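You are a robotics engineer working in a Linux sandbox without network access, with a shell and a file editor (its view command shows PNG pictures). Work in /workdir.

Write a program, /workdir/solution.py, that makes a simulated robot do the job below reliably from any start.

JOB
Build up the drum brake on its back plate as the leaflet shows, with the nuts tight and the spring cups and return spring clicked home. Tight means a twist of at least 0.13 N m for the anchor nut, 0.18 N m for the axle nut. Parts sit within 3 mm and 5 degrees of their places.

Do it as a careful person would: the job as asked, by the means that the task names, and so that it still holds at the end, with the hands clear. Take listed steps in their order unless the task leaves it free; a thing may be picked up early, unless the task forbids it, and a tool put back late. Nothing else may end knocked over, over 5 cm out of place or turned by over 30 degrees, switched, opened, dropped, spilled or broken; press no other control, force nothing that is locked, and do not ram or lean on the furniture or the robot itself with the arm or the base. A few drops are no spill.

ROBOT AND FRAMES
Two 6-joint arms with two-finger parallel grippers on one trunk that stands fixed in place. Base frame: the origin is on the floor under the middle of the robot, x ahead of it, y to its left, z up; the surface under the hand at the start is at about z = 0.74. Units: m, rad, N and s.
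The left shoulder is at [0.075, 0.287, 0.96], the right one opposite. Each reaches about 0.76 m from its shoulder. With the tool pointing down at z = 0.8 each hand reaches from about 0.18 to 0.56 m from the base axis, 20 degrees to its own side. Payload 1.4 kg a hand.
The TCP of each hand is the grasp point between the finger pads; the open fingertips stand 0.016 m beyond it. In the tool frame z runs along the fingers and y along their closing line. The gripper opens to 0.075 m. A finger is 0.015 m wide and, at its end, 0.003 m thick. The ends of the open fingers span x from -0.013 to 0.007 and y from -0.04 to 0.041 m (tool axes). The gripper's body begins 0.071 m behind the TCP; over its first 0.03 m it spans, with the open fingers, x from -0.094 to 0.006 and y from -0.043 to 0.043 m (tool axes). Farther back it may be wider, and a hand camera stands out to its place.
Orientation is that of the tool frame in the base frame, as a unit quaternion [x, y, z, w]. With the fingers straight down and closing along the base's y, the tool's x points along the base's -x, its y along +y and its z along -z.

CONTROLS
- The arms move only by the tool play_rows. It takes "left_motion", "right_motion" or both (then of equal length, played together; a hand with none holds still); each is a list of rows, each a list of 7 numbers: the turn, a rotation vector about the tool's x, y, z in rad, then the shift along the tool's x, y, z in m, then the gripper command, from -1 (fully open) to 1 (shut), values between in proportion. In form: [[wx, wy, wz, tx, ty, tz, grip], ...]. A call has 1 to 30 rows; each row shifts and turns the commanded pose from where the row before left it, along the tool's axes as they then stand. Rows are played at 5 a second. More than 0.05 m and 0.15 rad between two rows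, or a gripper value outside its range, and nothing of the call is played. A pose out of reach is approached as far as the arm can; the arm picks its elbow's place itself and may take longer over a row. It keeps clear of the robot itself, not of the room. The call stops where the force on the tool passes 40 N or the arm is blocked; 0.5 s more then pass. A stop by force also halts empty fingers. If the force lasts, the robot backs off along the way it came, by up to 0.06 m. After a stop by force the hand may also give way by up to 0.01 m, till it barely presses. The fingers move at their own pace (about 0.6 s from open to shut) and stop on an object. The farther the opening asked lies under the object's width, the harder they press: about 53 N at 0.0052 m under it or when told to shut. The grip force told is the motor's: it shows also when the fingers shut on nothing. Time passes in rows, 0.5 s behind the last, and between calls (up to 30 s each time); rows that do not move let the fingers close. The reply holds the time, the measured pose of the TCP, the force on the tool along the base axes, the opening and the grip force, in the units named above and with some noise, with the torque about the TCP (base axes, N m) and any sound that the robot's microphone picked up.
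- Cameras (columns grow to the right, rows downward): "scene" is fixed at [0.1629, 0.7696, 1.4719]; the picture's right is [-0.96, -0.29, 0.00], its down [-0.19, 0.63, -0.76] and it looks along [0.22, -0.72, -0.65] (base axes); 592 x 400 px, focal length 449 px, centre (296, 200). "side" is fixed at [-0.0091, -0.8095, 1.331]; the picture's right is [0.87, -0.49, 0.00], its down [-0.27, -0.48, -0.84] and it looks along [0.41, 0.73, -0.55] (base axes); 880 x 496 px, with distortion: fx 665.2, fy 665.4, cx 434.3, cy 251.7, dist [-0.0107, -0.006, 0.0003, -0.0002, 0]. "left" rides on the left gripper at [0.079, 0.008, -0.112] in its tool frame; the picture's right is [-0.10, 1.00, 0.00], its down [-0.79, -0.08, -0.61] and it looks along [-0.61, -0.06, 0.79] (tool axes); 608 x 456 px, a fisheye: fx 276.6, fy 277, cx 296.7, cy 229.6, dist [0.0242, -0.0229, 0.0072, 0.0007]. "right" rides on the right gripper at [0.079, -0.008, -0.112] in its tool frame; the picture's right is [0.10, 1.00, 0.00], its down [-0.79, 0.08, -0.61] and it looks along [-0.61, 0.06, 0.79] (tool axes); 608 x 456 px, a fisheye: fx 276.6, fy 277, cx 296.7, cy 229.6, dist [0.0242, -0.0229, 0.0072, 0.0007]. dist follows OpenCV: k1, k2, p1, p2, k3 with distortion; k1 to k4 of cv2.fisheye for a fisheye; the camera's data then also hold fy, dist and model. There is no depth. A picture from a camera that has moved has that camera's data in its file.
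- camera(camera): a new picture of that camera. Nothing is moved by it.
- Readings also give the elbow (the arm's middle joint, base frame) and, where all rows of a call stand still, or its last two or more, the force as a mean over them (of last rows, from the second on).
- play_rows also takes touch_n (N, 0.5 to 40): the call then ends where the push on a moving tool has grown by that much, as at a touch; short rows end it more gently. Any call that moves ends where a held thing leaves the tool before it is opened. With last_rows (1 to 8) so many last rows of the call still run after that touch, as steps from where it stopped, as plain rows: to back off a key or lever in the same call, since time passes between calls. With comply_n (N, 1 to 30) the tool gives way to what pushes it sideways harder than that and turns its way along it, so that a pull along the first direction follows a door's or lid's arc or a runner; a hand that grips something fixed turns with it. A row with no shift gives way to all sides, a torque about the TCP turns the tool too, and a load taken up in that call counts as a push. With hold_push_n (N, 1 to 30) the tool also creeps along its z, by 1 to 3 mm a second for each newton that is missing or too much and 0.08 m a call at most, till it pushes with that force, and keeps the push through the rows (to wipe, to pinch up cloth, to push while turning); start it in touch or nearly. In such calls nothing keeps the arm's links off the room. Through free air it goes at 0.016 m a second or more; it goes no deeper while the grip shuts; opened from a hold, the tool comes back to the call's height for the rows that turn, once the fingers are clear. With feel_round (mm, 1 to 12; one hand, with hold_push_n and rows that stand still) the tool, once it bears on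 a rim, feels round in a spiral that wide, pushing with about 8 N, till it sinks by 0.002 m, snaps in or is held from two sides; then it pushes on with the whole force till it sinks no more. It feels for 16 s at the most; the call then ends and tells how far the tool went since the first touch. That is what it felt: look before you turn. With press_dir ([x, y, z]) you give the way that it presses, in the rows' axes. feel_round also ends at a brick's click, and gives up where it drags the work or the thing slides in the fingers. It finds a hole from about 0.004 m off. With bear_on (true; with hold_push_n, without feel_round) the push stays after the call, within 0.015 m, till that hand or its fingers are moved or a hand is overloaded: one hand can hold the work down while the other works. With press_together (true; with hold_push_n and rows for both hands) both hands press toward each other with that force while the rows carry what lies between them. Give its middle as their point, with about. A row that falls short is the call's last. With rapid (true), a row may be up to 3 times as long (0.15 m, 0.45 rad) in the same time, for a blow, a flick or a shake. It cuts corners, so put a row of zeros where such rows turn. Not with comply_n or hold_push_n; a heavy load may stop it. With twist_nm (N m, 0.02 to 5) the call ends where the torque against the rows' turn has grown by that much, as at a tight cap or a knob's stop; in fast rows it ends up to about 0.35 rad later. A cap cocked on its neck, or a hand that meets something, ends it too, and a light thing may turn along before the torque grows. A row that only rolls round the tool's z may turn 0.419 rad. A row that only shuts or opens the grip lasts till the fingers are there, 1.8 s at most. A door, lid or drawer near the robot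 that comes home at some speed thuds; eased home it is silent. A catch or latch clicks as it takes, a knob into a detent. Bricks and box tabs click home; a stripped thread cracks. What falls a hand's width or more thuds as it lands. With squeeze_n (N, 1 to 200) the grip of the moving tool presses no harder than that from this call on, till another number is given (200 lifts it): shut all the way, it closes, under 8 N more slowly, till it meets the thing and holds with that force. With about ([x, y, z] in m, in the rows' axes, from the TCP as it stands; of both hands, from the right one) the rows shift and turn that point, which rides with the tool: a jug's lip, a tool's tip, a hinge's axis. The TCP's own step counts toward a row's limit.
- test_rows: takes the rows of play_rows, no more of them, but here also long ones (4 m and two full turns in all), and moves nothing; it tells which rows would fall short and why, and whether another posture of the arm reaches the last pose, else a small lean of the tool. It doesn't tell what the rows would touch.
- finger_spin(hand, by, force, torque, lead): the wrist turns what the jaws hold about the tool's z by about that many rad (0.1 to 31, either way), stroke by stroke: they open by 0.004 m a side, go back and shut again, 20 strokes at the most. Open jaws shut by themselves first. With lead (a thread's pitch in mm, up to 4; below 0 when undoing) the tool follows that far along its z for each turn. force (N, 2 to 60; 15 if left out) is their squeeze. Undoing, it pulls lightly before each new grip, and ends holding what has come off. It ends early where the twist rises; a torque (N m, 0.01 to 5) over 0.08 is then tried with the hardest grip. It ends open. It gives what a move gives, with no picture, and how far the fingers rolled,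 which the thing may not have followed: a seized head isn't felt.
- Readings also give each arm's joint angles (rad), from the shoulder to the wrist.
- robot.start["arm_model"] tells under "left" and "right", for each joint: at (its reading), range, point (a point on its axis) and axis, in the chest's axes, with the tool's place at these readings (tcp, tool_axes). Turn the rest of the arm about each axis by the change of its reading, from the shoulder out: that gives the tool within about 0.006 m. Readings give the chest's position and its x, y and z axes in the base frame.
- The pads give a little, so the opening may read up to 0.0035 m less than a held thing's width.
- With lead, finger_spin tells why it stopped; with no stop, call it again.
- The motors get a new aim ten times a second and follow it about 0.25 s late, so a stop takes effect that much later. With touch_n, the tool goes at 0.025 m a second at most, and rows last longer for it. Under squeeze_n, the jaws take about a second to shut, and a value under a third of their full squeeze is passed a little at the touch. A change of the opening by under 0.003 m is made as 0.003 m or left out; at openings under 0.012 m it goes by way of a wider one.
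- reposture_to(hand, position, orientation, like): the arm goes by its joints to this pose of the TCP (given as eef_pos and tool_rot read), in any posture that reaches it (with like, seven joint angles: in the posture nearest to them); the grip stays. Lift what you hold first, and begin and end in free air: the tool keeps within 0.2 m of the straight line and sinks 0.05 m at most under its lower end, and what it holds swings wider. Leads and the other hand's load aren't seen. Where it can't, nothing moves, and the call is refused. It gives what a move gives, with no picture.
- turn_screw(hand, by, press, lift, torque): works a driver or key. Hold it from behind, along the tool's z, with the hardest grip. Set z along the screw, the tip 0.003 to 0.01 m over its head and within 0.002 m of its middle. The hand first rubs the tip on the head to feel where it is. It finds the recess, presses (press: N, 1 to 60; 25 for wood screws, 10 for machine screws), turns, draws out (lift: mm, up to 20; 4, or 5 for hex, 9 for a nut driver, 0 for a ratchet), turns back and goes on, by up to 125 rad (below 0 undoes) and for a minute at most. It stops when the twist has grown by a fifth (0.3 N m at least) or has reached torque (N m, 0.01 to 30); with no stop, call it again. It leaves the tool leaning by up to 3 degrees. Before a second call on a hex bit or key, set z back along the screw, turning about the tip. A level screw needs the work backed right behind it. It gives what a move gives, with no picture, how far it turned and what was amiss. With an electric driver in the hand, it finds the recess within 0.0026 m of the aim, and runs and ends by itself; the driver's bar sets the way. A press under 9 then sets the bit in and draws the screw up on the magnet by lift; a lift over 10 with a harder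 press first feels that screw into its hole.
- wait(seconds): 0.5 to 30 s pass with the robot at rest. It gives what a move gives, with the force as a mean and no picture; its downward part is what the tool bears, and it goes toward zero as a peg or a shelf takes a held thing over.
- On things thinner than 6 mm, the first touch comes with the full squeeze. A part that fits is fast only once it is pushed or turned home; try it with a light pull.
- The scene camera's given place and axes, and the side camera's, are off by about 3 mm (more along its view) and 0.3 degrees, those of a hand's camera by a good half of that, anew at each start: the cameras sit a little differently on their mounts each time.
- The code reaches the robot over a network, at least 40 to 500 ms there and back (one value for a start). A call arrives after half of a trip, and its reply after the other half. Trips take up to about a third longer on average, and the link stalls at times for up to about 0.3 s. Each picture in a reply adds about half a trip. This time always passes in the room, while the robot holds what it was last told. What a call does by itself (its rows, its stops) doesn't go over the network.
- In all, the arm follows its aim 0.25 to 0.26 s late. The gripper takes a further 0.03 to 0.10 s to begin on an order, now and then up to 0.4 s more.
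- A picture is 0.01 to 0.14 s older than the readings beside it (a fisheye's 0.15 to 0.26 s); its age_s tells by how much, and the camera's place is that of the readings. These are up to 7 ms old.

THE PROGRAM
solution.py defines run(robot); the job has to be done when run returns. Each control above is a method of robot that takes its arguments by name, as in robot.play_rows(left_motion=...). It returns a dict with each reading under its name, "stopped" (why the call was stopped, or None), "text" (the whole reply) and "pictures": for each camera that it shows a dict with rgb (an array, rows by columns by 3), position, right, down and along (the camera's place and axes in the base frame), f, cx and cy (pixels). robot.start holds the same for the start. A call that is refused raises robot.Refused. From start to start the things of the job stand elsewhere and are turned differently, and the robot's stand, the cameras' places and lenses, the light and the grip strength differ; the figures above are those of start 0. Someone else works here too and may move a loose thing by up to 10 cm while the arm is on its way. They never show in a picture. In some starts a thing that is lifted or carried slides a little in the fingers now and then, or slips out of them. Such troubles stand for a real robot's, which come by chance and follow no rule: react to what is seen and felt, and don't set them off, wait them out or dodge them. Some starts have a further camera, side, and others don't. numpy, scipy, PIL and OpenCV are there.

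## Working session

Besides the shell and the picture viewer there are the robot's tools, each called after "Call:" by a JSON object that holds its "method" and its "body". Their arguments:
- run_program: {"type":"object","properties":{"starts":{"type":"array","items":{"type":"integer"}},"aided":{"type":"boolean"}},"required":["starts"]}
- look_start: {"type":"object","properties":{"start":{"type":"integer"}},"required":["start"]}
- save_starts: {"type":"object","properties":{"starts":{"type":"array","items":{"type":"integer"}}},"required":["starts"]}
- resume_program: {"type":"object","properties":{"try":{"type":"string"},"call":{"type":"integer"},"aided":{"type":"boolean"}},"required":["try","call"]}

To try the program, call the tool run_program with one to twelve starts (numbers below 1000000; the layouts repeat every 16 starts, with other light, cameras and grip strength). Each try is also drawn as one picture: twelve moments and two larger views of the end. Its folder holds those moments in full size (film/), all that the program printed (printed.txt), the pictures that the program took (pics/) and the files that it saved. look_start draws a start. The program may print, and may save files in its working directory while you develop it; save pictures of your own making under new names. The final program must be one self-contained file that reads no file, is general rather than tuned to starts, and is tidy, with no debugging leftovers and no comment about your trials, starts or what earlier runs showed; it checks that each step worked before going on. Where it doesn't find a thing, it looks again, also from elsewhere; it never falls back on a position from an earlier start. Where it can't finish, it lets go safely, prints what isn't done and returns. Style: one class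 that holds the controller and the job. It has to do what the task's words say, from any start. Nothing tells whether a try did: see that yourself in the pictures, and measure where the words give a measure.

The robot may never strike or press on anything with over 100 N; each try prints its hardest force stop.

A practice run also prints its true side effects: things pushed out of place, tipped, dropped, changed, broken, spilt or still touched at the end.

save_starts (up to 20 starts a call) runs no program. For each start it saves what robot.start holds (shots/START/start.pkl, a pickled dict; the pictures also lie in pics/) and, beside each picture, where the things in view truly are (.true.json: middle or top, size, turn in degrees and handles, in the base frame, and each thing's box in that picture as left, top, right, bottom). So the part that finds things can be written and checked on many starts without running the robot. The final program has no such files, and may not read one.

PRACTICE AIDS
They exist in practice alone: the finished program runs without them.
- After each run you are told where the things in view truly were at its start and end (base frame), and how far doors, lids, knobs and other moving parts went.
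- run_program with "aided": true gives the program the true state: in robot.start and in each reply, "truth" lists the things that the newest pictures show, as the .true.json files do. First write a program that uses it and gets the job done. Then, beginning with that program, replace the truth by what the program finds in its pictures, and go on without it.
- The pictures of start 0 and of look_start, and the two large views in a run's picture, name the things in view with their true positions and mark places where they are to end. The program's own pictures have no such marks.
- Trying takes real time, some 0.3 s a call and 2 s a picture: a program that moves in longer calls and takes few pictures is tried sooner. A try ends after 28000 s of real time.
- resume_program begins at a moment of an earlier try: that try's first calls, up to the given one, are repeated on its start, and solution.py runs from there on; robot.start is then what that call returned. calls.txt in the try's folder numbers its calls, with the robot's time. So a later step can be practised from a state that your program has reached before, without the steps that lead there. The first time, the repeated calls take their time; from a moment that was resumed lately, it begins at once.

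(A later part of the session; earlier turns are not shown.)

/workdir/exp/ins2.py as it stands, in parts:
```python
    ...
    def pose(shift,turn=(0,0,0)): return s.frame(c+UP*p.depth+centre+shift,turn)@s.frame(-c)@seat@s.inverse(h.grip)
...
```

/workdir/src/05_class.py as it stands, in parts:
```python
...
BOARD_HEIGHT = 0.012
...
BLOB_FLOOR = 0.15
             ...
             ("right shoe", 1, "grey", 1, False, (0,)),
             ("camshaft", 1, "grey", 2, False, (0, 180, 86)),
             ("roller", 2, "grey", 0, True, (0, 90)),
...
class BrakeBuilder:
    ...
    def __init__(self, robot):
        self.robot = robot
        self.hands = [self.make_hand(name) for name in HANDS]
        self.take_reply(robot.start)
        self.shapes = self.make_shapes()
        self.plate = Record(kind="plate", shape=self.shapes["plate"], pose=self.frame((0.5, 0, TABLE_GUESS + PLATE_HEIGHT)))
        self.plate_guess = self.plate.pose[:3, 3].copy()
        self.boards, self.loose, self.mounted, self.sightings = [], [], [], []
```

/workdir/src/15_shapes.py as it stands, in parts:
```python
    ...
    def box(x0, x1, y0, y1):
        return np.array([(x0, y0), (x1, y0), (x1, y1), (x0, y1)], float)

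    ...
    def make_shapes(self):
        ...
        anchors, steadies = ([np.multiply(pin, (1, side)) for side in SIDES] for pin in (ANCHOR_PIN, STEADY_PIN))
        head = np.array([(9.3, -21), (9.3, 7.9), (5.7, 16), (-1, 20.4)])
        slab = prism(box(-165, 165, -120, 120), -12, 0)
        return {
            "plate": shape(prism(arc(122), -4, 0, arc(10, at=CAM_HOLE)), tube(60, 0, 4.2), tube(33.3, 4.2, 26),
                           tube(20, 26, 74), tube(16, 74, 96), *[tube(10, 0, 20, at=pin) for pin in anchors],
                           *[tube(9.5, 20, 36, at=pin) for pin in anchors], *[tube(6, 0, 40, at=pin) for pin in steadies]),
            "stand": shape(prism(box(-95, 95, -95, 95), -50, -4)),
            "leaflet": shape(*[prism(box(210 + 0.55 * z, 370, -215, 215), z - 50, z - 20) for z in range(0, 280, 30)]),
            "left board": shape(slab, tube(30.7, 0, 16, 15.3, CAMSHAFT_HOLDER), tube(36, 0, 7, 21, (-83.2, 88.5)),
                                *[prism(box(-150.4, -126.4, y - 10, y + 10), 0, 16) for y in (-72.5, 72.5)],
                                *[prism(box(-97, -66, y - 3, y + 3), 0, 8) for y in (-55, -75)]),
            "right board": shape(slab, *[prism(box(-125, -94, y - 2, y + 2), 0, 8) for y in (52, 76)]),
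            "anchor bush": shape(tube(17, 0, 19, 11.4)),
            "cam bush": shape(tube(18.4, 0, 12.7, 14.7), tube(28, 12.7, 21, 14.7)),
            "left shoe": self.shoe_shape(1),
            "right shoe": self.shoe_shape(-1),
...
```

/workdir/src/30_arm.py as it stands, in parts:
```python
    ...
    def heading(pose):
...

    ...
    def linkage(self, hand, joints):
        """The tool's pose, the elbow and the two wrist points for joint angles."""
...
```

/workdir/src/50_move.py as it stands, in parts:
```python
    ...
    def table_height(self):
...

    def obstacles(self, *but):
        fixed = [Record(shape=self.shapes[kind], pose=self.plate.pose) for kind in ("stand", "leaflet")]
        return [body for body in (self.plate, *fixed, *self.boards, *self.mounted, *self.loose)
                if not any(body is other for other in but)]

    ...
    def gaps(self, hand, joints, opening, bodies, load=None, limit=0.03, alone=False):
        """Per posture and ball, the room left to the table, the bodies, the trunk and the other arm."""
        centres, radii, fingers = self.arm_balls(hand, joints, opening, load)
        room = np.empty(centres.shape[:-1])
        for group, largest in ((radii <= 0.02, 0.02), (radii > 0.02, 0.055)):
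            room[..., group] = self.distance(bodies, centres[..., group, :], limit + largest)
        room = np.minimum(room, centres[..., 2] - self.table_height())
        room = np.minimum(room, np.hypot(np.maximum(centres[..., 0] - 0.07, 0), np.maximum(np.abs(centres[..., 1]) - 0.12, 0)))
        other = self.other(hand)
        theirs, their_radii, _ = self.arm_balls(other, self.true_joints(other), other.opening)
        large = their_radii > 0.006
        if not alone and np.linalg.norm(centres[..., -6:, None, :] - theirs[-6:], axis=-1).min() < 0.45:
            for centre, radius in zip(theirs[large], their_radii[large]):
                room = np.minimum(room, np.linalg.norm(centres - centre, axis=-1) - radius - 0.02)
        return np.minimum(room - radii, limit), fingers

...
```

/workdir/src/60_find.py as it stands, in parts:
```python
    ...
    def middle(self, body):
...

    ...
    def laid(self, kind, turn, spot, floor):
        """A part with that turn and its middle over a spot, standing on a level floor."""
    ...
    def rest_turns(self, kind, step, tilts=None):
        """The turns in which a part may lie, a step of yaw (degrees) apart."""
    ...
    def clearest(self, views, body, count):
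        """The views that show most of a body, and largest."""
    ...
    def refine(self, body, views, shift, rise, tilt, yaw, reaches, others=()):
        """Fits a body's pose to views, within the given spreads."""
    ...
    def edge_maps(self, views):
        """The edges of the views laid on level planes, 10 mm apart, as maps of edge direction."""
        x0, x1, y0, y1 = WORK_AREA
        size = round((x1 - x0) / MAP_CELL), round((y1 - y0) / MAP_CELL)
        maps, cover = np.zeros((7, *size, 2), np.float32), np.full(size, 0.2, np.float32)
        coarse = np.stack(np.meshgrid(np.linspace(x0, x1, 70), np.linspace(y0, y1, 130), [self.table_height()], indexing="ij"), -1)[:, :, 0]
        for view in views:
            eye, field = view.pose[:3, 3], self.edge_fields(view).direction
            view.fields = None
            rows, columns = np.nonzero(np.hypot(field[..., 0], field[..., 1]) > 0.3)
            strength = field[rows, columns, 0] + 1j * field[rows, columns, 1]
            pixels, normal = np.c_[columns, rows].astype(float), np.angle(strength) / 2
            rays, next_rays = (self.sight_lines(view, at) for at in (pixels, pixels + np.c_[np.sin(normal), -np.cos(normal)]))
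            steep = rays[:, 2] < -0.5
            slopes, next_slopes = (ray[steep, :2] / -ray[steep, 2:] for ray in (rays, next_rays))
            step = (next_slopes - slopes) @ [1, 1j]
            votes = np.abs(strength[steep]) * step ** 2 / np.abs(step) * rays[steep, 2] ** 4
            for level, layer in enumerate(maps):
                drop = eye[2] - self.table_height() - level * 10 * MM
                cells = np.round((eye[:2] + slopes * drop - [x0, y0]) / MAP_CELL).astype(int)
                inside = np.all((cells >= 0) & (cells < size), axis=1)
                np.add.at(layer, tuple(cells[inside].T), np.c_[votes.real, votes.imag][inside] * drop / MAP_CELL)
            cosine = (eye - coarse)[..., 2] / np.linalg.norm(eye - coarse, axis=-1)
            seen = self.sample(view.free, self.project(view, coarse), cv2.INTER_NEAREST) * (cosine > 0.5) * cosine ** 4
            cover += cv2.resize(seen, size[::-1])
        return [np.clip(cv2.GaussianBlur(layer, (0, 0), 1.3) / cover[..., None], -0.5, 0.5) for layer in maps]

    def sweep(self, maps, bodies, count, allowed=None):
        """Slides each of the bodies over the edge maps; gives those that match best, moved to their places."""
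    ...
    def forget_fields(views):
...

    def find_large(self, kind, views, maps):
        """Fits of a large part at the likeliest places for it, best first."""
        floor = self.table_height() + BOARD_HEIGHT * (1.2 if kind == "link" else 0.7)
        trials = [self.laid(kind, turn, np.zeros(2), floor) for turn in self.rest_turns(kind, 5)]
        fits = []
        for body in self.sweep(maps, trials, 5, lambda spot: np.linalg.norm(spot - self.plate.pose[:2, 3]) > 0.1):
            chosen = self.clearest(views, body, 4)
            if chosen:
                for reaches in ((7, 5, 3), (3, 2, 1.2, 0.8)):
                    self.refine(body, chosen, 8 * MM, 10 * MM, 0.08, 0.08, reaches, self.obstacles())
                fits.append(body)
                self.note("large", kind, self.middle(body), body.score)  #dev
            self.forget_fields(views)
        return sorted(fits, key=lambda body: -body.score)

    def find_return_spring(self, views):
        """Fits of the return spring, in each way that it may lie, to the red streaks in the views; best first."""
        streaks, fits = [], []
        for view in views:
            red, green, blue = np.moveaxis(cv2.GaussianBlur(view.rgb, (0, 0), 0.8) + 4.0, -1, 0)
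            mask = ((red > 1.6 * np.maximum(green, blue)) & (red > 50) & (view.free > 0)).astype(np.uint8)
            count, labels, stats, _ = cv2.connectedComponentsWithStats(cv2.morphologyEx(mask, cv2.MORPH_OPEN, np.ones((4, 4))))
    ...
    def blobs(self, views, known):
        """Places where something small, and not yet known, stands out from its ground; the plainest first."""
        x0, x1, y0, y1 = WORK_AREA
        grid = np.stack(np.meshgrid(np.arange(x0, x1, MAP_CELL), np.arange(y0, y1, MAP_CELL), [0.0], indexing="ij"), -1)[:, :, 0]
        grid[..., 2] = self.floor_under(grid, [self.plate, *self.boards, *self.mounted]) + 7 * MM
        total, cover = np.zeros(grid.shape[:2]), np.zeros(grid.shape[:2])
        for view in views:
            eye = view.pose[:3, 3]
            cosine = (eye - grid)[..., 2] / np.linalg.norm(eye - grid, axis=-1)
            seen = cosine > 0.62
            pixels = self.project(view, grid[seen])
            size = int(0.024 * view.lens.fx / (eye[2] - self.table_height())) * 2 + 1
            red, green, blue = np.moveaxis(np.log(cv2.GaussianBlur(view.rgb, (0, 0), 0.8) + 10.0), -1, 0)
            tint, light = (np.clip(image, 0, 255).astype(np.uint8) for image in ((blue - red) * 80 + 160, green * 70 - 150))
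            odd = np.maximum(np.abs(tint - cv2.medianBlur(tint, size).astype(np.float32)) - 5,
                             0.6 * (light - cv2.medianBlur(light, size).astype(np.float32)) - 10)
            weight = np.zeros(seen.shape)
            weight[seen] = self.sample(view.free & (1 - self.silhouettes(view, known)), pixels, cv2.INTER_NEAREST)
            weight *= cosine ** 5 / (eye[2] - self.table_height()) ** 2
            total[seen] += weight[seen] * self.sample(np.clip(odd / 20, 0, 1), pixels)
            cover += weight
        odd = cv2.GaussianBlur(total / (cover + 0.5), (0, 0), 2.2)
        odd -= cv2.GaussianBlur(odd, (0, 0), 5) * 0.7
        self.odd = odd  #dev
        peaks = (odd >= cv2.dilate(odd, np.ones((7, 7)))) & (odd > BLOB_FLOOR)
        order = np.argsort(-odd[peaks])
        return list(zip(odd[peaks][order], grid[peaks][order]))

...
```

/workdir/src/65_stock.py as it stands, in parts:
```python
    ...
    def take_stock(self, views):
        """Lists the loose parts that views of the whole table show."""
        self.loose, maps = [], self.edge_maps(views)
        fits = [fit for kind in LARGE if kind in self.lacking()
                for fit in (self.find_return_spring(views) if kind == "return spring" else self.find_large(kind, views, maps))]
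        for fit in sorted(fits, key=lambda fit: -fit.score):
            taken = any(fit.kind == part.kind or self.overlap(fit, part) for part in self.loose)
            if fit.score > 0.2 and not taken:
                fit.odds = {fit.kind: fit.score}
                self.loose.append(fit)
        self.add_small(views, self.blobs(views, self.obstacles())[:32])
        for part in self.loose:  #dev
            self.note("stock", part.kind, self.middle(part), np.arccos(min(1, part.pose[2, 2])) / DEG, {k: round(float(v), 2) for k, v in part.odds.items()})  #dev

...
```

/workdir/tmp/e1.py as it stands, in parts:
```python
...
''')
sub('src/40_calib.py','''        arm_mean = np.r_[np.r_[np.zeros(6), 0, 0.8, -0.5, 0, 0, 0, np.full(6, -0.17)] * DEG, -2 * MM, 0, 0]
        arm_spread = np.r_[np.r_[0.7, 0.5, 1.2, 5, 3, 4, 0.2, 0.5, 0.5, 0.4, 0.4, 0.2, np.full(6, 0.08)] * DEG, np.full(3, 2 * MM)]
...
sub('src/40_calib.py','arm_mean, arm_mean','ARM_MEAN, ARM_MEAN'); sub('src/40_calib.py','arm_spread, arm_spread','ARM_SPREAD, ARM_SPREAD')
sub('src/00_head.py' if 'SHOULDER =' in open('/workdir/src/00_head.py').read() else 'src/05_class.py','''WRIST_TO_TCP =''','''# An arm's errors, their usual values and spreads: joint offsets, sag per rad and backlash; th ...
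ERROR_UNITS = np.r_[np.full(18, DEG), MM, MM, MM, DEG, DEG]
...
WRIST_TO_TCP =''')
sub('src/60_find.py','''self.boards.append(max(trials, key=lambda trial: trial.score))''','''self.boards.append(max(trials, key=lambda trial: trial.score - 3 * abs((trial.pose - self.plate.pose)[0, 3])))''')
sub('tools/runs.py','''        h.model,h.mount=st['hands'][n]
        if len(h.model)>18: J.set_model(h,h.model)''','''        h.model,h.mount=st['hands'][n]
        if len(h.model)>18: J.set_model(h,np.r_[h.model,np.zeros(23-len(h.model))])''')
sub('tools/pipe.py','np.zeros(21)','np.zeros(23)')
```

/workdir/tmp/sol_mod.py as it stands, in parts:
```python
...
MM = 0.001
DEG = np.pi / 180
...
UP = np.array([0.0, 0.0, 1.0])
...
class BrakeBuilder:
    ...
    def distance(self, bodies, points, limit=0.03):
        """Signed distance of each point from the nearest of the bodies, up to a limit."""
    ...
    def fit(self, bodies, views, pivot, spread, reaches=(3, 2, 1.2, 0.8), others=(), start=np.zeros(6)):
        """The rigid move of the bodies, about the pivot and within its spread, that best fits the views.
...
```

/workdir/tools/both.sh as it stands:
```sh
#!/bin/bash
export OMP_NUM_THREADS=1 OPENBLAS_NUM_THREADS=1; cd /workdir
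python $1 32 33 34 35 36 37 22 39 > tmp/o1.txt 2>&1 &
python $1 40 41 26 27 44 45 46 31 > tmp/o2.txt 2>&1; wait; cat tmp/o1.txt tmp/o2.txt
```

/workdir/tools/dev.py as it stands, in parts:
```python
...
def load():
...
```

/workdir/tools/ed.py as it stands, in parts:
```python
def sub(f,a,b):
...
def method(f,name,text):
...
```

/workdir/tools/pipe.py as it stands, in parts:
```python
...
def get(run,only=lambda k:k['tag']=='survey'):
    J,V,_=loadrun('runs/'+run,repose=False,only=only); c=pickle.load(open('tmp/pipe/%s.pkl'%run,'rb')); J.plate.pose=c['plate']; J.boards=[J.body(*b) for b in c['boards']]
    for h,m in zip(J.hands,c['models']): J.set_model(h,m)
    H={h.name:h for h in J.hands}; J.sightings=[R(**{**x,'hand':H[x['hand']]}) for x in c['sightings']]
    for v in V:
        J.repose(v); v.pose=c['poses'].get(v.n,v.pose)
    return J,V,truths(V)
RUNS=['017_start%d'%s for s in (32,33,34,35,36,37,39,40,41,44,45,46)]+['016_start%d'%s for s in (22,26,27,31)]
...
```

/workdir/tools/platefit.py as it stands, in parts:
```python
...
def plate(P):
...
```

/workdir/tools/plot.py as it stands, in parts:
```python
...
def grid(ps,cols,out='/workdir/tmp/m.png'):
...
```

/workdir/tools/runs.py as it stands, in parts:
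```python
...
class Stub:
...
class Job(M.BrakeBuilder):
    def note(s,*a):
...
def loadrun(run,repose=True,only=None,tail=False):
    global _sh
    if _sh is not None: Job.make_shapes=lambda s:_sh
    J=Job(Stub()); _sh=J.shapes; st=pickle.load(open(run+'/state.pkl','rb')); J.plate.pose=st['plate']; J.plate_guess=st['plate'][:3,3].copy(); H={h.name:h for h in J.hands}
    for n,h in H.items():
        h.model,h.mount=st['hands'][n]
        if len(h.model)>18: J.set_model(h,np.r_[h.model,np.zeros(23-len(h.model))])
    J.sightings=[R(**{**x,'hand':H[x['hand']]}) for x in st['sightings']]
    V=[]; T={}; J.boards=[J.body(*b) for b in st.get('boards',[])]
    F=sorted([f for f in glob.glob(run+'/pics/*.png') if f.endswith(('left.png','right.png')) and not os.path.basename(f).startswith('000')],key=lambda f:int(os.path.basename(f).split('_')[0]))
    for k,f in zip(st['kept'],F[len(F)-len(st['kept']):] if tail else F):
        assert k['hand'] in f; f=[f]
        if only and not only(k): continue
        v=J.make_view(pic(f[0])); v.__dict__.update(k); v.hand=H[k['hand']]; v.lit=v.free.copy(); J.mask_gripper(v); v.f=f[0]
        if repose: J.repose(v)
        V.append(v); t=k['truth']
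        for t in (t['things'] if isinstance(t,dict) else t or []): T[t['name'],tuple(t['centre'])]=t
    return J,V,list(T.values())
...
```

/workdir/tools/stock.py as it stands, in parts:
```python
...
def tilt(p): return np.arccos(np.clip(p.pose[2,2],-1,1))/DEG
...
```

View /workdir/tmp/m.png

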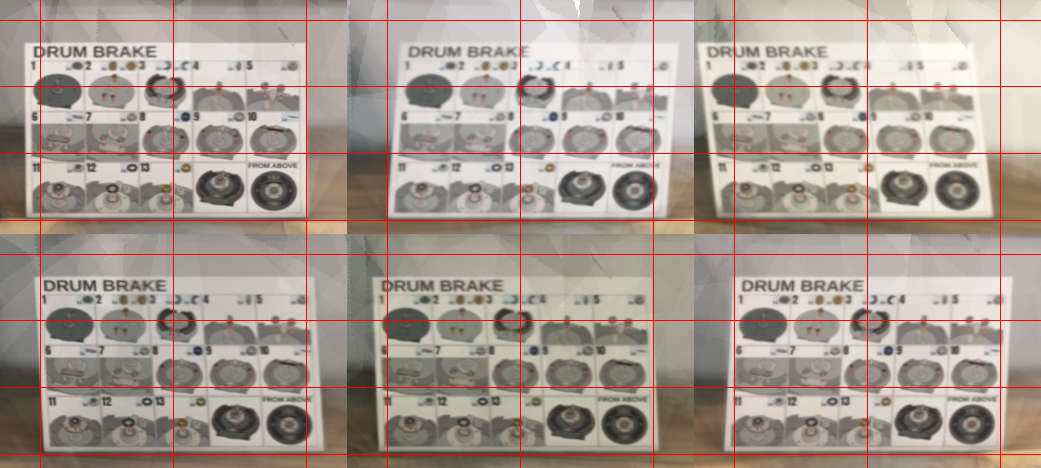

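```bash
cd /workdir; export OMP_NUM_THREADS=1 OPENBLAS_NUM_THREADS=1; cat > tmp/t63.py <<'EOF'
import sys; sys.path.insert(0,'/workdir/tools')
from stock import *
st=pickle.load(open('runs/017_start36/state.pkl','rb')); J=Job(Stub())
for k in st['kept']:
    if 90<k['n']<104:
        h=J.hands[k['hand']=='right']; T,e,p,r=J.linkage(h,k['joints']); print(k['n'],k['hand'],k['tag'],(k['joints']/DEG).round(),T[:3,3],J.heading(T)/DEG,J.tilt(T)/DEG,k['pose'][:3,3],e)
EOF
python tmp/t63.py; grep -n -A6 "^#97 " runs/017_start36/replies.txt | cut -c1-300; sed -n 96,99p runs/017_start36/calls.txt | cut -c1-200
```

```text
91 right inspect anchor nut [ -4.  61.  51.  38. 111.  36.] [ 0.643 -0.376  0.825] -44.86167896695478 35.64412790739449 [ 0.542 -0.286  0.871] [ 0.311 -0.317  1.087]
93 right inspect right shoe [-19.  58.  48.  42.  61. -40.] [ 0.637 -0.433  0.869] 30.00348798038165 41.94276779701799 [ 0.518 -0.498  0.901] [ 0.292 -0.378  1.098]
95 right inspect right shoe [ -4.  58.  48.  42. 116.  38.] [ 0.646 -0.391  0.87 ] -48.740262452289784 40.3788973500654 [ 0.55  -0.291  0.905] [ 0.304 -0.317  1.098]
98 left inspect roller [-32.  -8. 142.  35.  94.  18.] [0.236 0.408 0.849] 50.27077256438004 11.636959460946365 [0.165 0.334 0.953] [0.047 0.292 1.222]
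100 left inspect roller [-26.  -8. 146.  32.  91.   3.] [0.228 0.384 0.835] 28.784790547459696 9.691766818919916 [0.137 0.341 0.942] [0.044 0.292 1.221]
102 left inspect anchor nut [-26.  -8. 146.  32.  91.   2.] [0.228 0.384 0.836] 28.199943603210826 9.911496603310503 [0.137 0.341 0.942] [0.043 0.292 1.221]
162:#97 play_rows {'left_motion': 11}
163-time_s: 260.9
164-left joints allow a turn about the tool's z of: [2.618, -1.92]
165-stops so far: 1
166-stopped in row 8 (left hand): the arm was blocked (arm near the robot's body); the commanded pose is now the measured one
167-#99 play_rows {'left_motion': 13}
168-time_s: 263.0
96 258.5 s play_rows
97 260.9 s play_rows
98 261.1 s camera
99 263.0 s play_rows
```

```bash
cd /workdir; export OMP_NUM_THREADS=1 OPENBLAS_NUM_THREADS=1; cat > tmp/e2.py <<'EOF'
import sys; sys.path.insert(0,'/workdir/tools')
from ed import *
sub('src/15_shapes.py','box(210 + 0.55 * z, 370, -215, 215)','box(168 + 0.57 * z, 420, -245, 245)')
sub('src/50_move.py','''        other = self.other(hand)
        theirs,''','''        room = np.minimum(room, np.linalg.norm(centres - hand.shoulder + UP * 0.02, axis=-1) - 0.09)
        other = self.other(hand)
        theirs,''')
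sub('src/50_move.py','''        fixed = [Record(shape=self.shapes[kind], pose=self.plate.pose) for kind in ("stand", "leaflet")]
        return [body for body in (self.plate, *fixed, *self.boards, *self.mounted, *self.loose)
                if not any(body is other for other in but)]''','''        stand = Record(shape=self.shapes["stand"], pose=self.plate.pose)
        return [body for body in (self.plate, stand, self.leaflet, *self.boards, *self.mounted, *self.loose)
                if not any(body is other for other in but)]''')
sub('src/05_class.py','''        self.plate_guess = self.plate.pose[:3, 3].copy()
''','''        self.plate_guess = self.plate.pose[:3, 3].copy()
        self.leaflet = self.body("leaflet", self.plate.pose)
''')
sub('src/40_calib.py','''        self.plate_guess = self.plate.pose[:3, 3].copy()
''','''        self.plate_guess, self.leaflet.pose = self.plate.pose[:3, 3].copy(), self.plate.pose.copy()
''')
sub('tools/pipe.py',"J.plate.pose=c['plate'];","J.plate.pose=J.leaflet.pose=c['plate'];")
sub('tools/runs.py',"J.plate.pose=st['plate'];","J.plate.pose=J.leaflet.pose=st['plate'];")
method('src/60_find.py','find_large','''
    def find_large(self, kind, views, maps):
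        """Fits of a large part at the likeliest places for it, best first."""
        fits = []
        for floor in {"link": (1.2,), "camshaft": (0, 1)}.get(kind, (0.7,)):
            trials = [self.laid(kind, turn, np.zeros(2), self.table_height() + floor * BOARD_HEIGHT) for turn in self.rest_turns(kind, 5)]
            for body in self.sweep(maps, trials, 5, self.open_ground):
                chosen = self.clearest(views, body, 4)
                if chosen:
                    for reaches in ((7, 5, 3), (3, 2, 1.2, 0.8)):
                        self.refine(body, chosen, 8 * MM, 10 * MM, 0.08, 0.08, reaches, self.obstacles())
                    fits.append(body)
                    self.note("large", kind, self.middle(body), body.score)  #dev
                self.forget_fields(views)
        return sorted(fits, key=lambda body: -body.score)

    def open_ground(self, spot):
        """Whether a spot lies clear of the plate's stand and the leaflet."""
        point = np.r_[spot[:2], self.table_height() + 0.01]
        return np.linalg.norm(point - self.plate.pose[:3, 3]) > 0.11 and self.distance([self.leaflet], point[None])[0] > 5 * MM
''')
sub('src/65_stock.py','if fit.score > 0.2 and not taken:','if fit.score > (0.06 if fit.kind == "return spring" else 0.2) and not taken:')
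sub('src/60_find.py','''        peaks = (odd >= cv2.dilate(odd, np.ones((7, 7)))) & (odd > BLOB_FLOOR)
''','''        peaks = (odd >= cv2.dilate(odd, np.ones((7, 7)))) & (odd > BLOB_FLOOR)
        peaks[peaks] = self.distance([self.leaflet], grid[peaks]) > 5 * MM
''')
sub('src/60_find.py','''        maps, cover = np.zeros((7, *size, 2), np.float32)''','''        maps, cover = np.zeros((7, *size, 2), np.float32)''')
EOF
python tmp/e2.py; cat > tmp/t64.py <<'EOF'
import sys; sys.path.insert(0,'/workdir/tools')
from stock import *
for s in sys.argv[1:]:
    run=[r for r in RUNS if r.endswith('start'+s)][0]; J,V,T=get(run); maps=J.edge_maps(V); t=[t for t in T if 'camsh' in t['name']][0]
    f=J.find_large('camshaft',V,maps); r=J.find_return_spring(V)
    print(s,t['tilt'],np.round(t['centre'],3),['%.2f%s'%(b.score,'*' if np.linalg.norm(J.middle(b)-t['centre'])<.008 else '') for b in f[:6]],'spring',['%.2f t%.0f'%(b.score,tilt(b)) for b in r[:4]],r and J.middle(r[0]),flush=True)
EOF
time tools/both.sh tmp/t64.py
```

```text
32 0 [0.465 0.27  0.777] ['0.41*', '0.11', '0.09', '0.08', '0.07', '0.07'] spring ['0.27 t5', '0.27 t9', '0.25 t173', '0.24 t177'] [0.233 0.108 0.748]
33 0 [0.435 0.399 0.765] ['0.39*', '0.39*', '0.11', '0.10', '0.07', '0.04'] spring ['0.24 t125', '0.21 t101', '0.21 t124', '0.20 t95'] [0.34  0.289 0.759]
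34 86 [0.363 0.096 0.749] ['0.08', '0.08', '0.07', '0.07', '0.06', '0.06'] spring ['0.19 t50', '0.18 t49', '0.15 t77', '0.14 t87'] [0.271 0.353 0.747]
35 0 [0.384 0.354 0.765] ['0.41*', '0.41*', '0.13', '0.09', '0.09', '0.09'] spring ['0.21 t10', '0.21 t7', '0.21 t30', '0.20 t27'] [0.283 0.34  0.748]
36 0 [0.424 0.211 0.765] ['0.40*', '0.40*', '0.14', '0.09', '0.09', '0.08'] spring ['0.27 t136', '0.27 t5', '0.26 t135', '0.24 t8'] [0.465 0.206 0.771]
37 0 [0.496 0.069 0.765] ['0.44*', '0.11', '0.10', '0.09', '0.07', '0.06'] spring ['0.23 t5', '0.23 t6', '0.19 t27', '0.17 t162'] [0.365 0.322 0.761]
22 0 [ 0.302 -0.001  0.765] ['0.51*', '0.11', '0.08', '0.08', '0.06', '0.06'] spring ['0.19 t54', '0.18 t96', '0.18 t48', '0.17 t93'] [0.266 0.216 0.746]
39 0 [ 0.343 -0.045  0.765] ['0.42*', '0.14', '0.14', '0.14', '0.14', '0.12'] spring ['0.21 t169', '0.21 t9', '0.21 t9', '0.19 t134'] [0.367 0.2   0.768]
40 0 [0.58  0.12  0.777] ['0.19', '0.14', '0.13', '0.09', '0.06', '0.06'] spring ['0.26 t180', '0.23 t7', '0.22 t138', '0.19 t99'] [0.373 0.204 0.755]
41 0 [0.578 0.462 0.765] ['0.14', '0.12', '0.07', '0.06', '0.04', '0.04'] spring ['0.28 t8', '0.28 t7', '0.27 t173', '0.25 t173'] [0.404 0.469 0.749]
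26 0 [0.674 0.116 0.777] ['0.10', '0.08', '0.08', '0.07', '0.07', '0.07'] spring ['0.26 t13', '0.24 t10', '0.23 t23', '0.21 t137'] [0.364 0.102 0.747]
27 0 [0.558 0.39  0.777] ['0.42*', '0.15', '0.11', '0.11', '0.10', '0.10'] spring ['0.17 t47', '0.17 t49', '0.15 t95', '0.14 t133'] [0.319 0.314 0.747]
44 0 [0.515 0.22  0.777] ['0.39*', '0.10', '0.10', '0.09', '0.08', '0.08'] spring ['0.23 t126', '0.22 t130', '0.19 t35', '0.18 t178'] [0.342 0.386 0.755]
45 0 [0.482 0.282 0.777] ['0.42*', '0.11', '0.10', '0.10', '0.09', '0.07'] spring ['0.26 t3', '0.24 t134', '0.24 t6', '0.21 t134'] [0.417 0.254 0.766]
46 0 [0.478 0.387 0.765] ['0.45*', '0.19', '0.11', '0.11', '0.10', '0.06'] spring ['0.28 t114', '0.25 t104', '0.24 t122', '0.22 t67'] [0.368 0.351 0.754]
31 0 [0.412 0.463 0.765] ['0.38*', '0.12', '0.12', '0.07', '0.06', '0.06'] spring ['0.20 t5', '0.20 t5', '0.19 t166', '0.18 t150'] [0.265 0.303 0.748]
real	2m15.473s
user	4m26.475s
sys	0m0.912s
```

```bash
cd /workdir; grep -E "stroke|nut seen" runs/016_start22/log.txt | cut -c1-190 | sed -n 14,34p; grep -E "press|stroke" runs/016_start27/log.txt | cut -c1-150 | head -20; tail -5 runs/016_start27/log.txt | cut -c1-200
```

```text
216 568 840   nut seen 0.333 [0.20 0.15 5.31]
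223 591 870 stroke 7 True lag 0.4 w 16.1 [0.99 0.29 8.40] dz -0.1 [0.13 0.08 0.03] [1.10 -0.70 -0.10]
226 593 875   nut seen 0.42 [0.09 0.33 4.30]
232 613 901 stroke 8 True lag 0.9 w 16.1 [0.92 0.40 12.75] dz -0.1 [0.08 0.04 0.05] [0.20 -0.10 2.30]
235 616 906   nut seen 0.391 [0.11 0.14 3.69]
241 636 933 stroke 9 True lag 0.8 w 15.9 [-0.33 -0.34 11.50] dz -0.6 [0.07 0.07 0.03] [0.40 -0.70 2.10]
244 638 938   nut seen 0.408 [0.10 -0.20 3.30]
250 658 964 stroke 10 True lag 0.5 w 15.9 [-0.07 -0.68 10.25] dz -0.5 [0.01 -0.08 0.04] [0.80 -1.70 2.40]
253 660 969   nut seen 0.384 [0.11 0.80 1.81]
259 679 999 stroke 11 True lag 1.5 w 16.1 [-0.15 0.21 9.14] dz -0.2 [0.02 0.05 0.18] [-0.10 0.00 2.60]
262 682 1004   nut seen 0.393 [-0.2291 0.9067 0.1551]
269 705 1036 stroke 12 False lag 0.8 w 0.0 [-2.09 7.37 -3.76] dz -10.7 [0.05 0 0.05] [1.40 -2.20 0.00]
272 707 1040   nut seen 0.0229 [0.33 0.01 -1.59]
305 795 1176 stroke 0 True lag 1.0 w 23.0 [-13.38 -12.36 -21.01] dz -8.6 [0.01 -0.01 0.03] [-0.4 0.4 -0.7]
308 797 1181   nut seen -0.00195 [-0.00 0.00 -8.80]
314 817 1202 stroke 1 True lag 1.2 w 0.0 [-3.94 -2.67 -8.69] dz -10.9 [0.02 0 0.04] [0.6 0.7 -0.4]
317 819 1205   nut seen 0.000531 [-0.03 0.04 -9.05]
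323 839 1225 stroke 2 True lag 1.0 w 0.0 [-2.60 -2.05 -7.56] dz -5.2 [0.02 -0.03 0.03] [0.1 0.8 -0.3]
326 841 1229   nut seen 0.000478 [0.01 -0.02 -8.90]
332 861 1251 stroke 3 True lag 1.4 w 0.0 [-2.57 -2.88 -8.80] dz -11.3 [-0.01 0.01 0.03] [-0.9 -0.4 -0.6]
335 863 1255   nut seen 0.0024 [0.01 0.04 -9.04]
114 319 528 press 4 True [-0.59 -1.12 4.31] [-3.10 1.10 2.10] False
115 321 532 press 7 True [0.06 -0.60 3.83] [-0.40 0.30 5.70] False
116 323 536 press 10 True [-0.19 -0.52 3.03] [3.40 -0.90 10.50] False
117 325 540 press 13 True [0.02 -0.43 2.23] [1.80 -1.00 10.50] False
118 327 545 press 16 True [0.2663 0.8813 0.7205] [0.50 -0.60 13.20] False
119 329 549 press 19 True [-0.1789 -0.4383 0.0162] [-1.30 0.30 16.80] False
120 331 554 press 22 True [-0.0305 -0.24 -0.4882] [3.20 -0.40 20.10] False
217 596 948 route right 4.77 0.84
219 601 955 inspected axle nut [0.6526 -0.1634 0.756] 8.54e-07 0.524 axle nut/0:0.52 anchor bush/0:0.14 cam bush/180:0.10
219 601 955 plan axle nut None False
219 601 955 NO PART axle nut
219 601 955 end 601 69.6
```

```bash
cd /workdir; export OMP_NUM_THREADS=1 OPENBLAS_NUM_THREADS=1; grep -h -i -E "heard|sound" runs/01[67]*/replies.txt | sort | uniq -c | head; grep -h " sight " runs/016_start{26,31}/log.txt | tail -60 | awk '{print $6}' | sort -n | tr '\n' ' '; echo; grep -h " held " runs/016_start*/log.txt | cut -d' ' -f5- | cut -c1-80 | awk 'NR%3==1' | head -40; grep -h " check " runs/016_start*/log.txt | cut -d' ' -f5-
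```

```text
      1 heard: snap
0.136 0.162 0.188 0.215 0.221 0.229 0.236 0.241 0.242 0.251 0.254 0.258 0.26 0.263 0.263 0.271 0.271 0.272 0.272 0.278 0.287 0.29 0.293 0.299 0.299 0.304 0.304 0.306 0.307 0.307 0.308 0.311 0.311 0.312 0.321 0.321 0.33 0.333 0.335 0.344 0.346 0.352 0.361 0.362 0.366 0.369 0.371 0.375 0.376 0.376 0.378 0.389 0.389 0.394 0.414 0.414 0.421 0.426 0.428 0.431 
link 0.368 156 [-0.16 0.15 0.13 -0.13 0.39 -0.13]
anchor nut 0.273 61.5 [0.71 -0.34 -0.12 -0.07 0.31 -0.03]
anchor nut 0.177 56.3 [0.61 -0.47 0.58 -0.05 0.46 0.02]
axle nut 0.376 97.8 [-0.14 0.26 0.93 0.03 -0.38 0.01]
anchor bush 0.204 57.9 [-0.13 -0.02 -0.70 -0.07 -1.95 0.00]
anchor bush 0.265 53.8 [0.26 0.22 -0.58 0.09 -1.53 -0.02]
anchor bush 0.566 58.4 [1.94 0.04 0.05 -0.05 0.74 0.01]
cam bush 0.263 110 [-1.29 -0.17 -3.09 0.03 -1.04 -0.03]
left shoe 0.328 663 [-0.34 0.08 0.05 0.99 0.51 -0.34]
right shoe 0.323 628 [0.11 -0.18 1.14 -0.88 -0.08 0.81]
link 0.486 137 [-1.37 -0.17 0.88 0.19 0.00 -0.15]
anchor nut 0.167 62.5 [-0.64 0.09 -0.31 -0.05 -0.04 0.00]
steady spring 0.248 55.8 [-1.17 -0.12 1.24 0.08 -0.24 0.01]
cup 0.308 89.1 [-0.05 -0.01 -0.07 0.03 -1.41 0.00]
hub 0.541 611 [0.41 -0.12 0.04 0.15 -0.09 -0.11]
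washer 0.38 150 [0.38 -0.07 0.31 0.22 1.24 -0.07]
anchor bush 0.223 59 [-0.79 0.20 0.74 -0.02 -1.90 0.00]
anchor bush 0.473 57.2 [0.26 0.05 -0.48 0.19 -0.08 -0.02]
cam bush 0.198 141 [-0.89 -0.26 0.98 -0.26 1.00 0.09]
cam bush 0.263 141 [-0.72 -0.73 1.37 -0.80 -0.41 0.26]
left shoe 0.499 677 [0.21 0.09 0.54 0.73 0.40 -1.46]
camshaft 0.414 127 [-0.74 0.06 0.09 0.53 1.77 -0.81]
roller 0.351 68 [0.25 -0.11 -0.33 -0.05 0.37 0.02]
roller 0.506 66.4 [-0.58 -0.14 0.87 -0.11 1.25 0.05]
roller 0.564 66.3 [-0.51 -0.13 0.86 -0.06 1.75 0.03]
roller 0.531 67.1 [-0.64 -0.12 1.19 -0.07 1.95 0.03]
link 0.0199 144 [-1.67 -0.43 -1.29] [0.0081 -0.0018 0.3488]
123 check link
anchor bush 0.131 63.3 [0.2653 -0.4207 -0.6575] [-0.0005 0.0144 -0]
105 check anchor bush
anchor bush 0.368 67 [-0.303 -0.2057 -0.7371] [-0.0024 -0.0056 -0]
139 check anchor bush
cam bush 0.153 124 [-0.119 0.2459 0.2735] [0.0136 -0.048 0]
200 check cam bush
left shoe 0.463 635 [0.55 -0.79 1.09] [-0.9807 0.1411 0.2615]
240 check left shoe
right shoe 0.436 718 [-1.79 1.31 0.45] [0.41 0.27 1.02]
286 check right shoe
link 0.475 133 [-0.5364 0.4605 0.2054] [-0.0311 -0.0165 -0.0488]
422 check link
steady spring -0.0165 76.2 [-0.95 -0.12 -1.67] [0.0002 -0.0027 0]
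87 check steady spring
cup 0.384 114 [-0.02 -0.65 1.67] [-0.0087 -0.0012 0]
124 check cup
hub 0.65 567 [0.2827 0.5699 0.7482] [0.2097 0.0319 -0]
172 check hub
washer 0.238 98 [-0.37 -0.92 -2.46] [0.0869 0.0345 -0]
214 check washer
anchor bush 0.176 76.7 [0.2509 0.6439 0.969] [-0.0163 0.0029 -0]
90 check anchor bush
anchor bush 0.366 76.6 [-0.0935 -0.0859 0.4239] [-0.0159 -0.0128 -0]
121 check anchor bush
cam bush 0.0405 120 [-0.23 -0.38 -1.58] [-0.0004 0.0054 0]
161 check cam bush
left shoe 0.477 749 [0.1463 -0.9355 0.9285] [-1.05 0.06 0.29]
196 check left shoe
camshaft 0.0238 90.6 [-0.4227 0.0396 -0.0733] [0.00 -0.02 4.12]
322 check camshaft
roller 0.507 82.1 [0.0196 0.0388 -0.6142] [0.0078 0.0271 0.0003]
362 check roller
```

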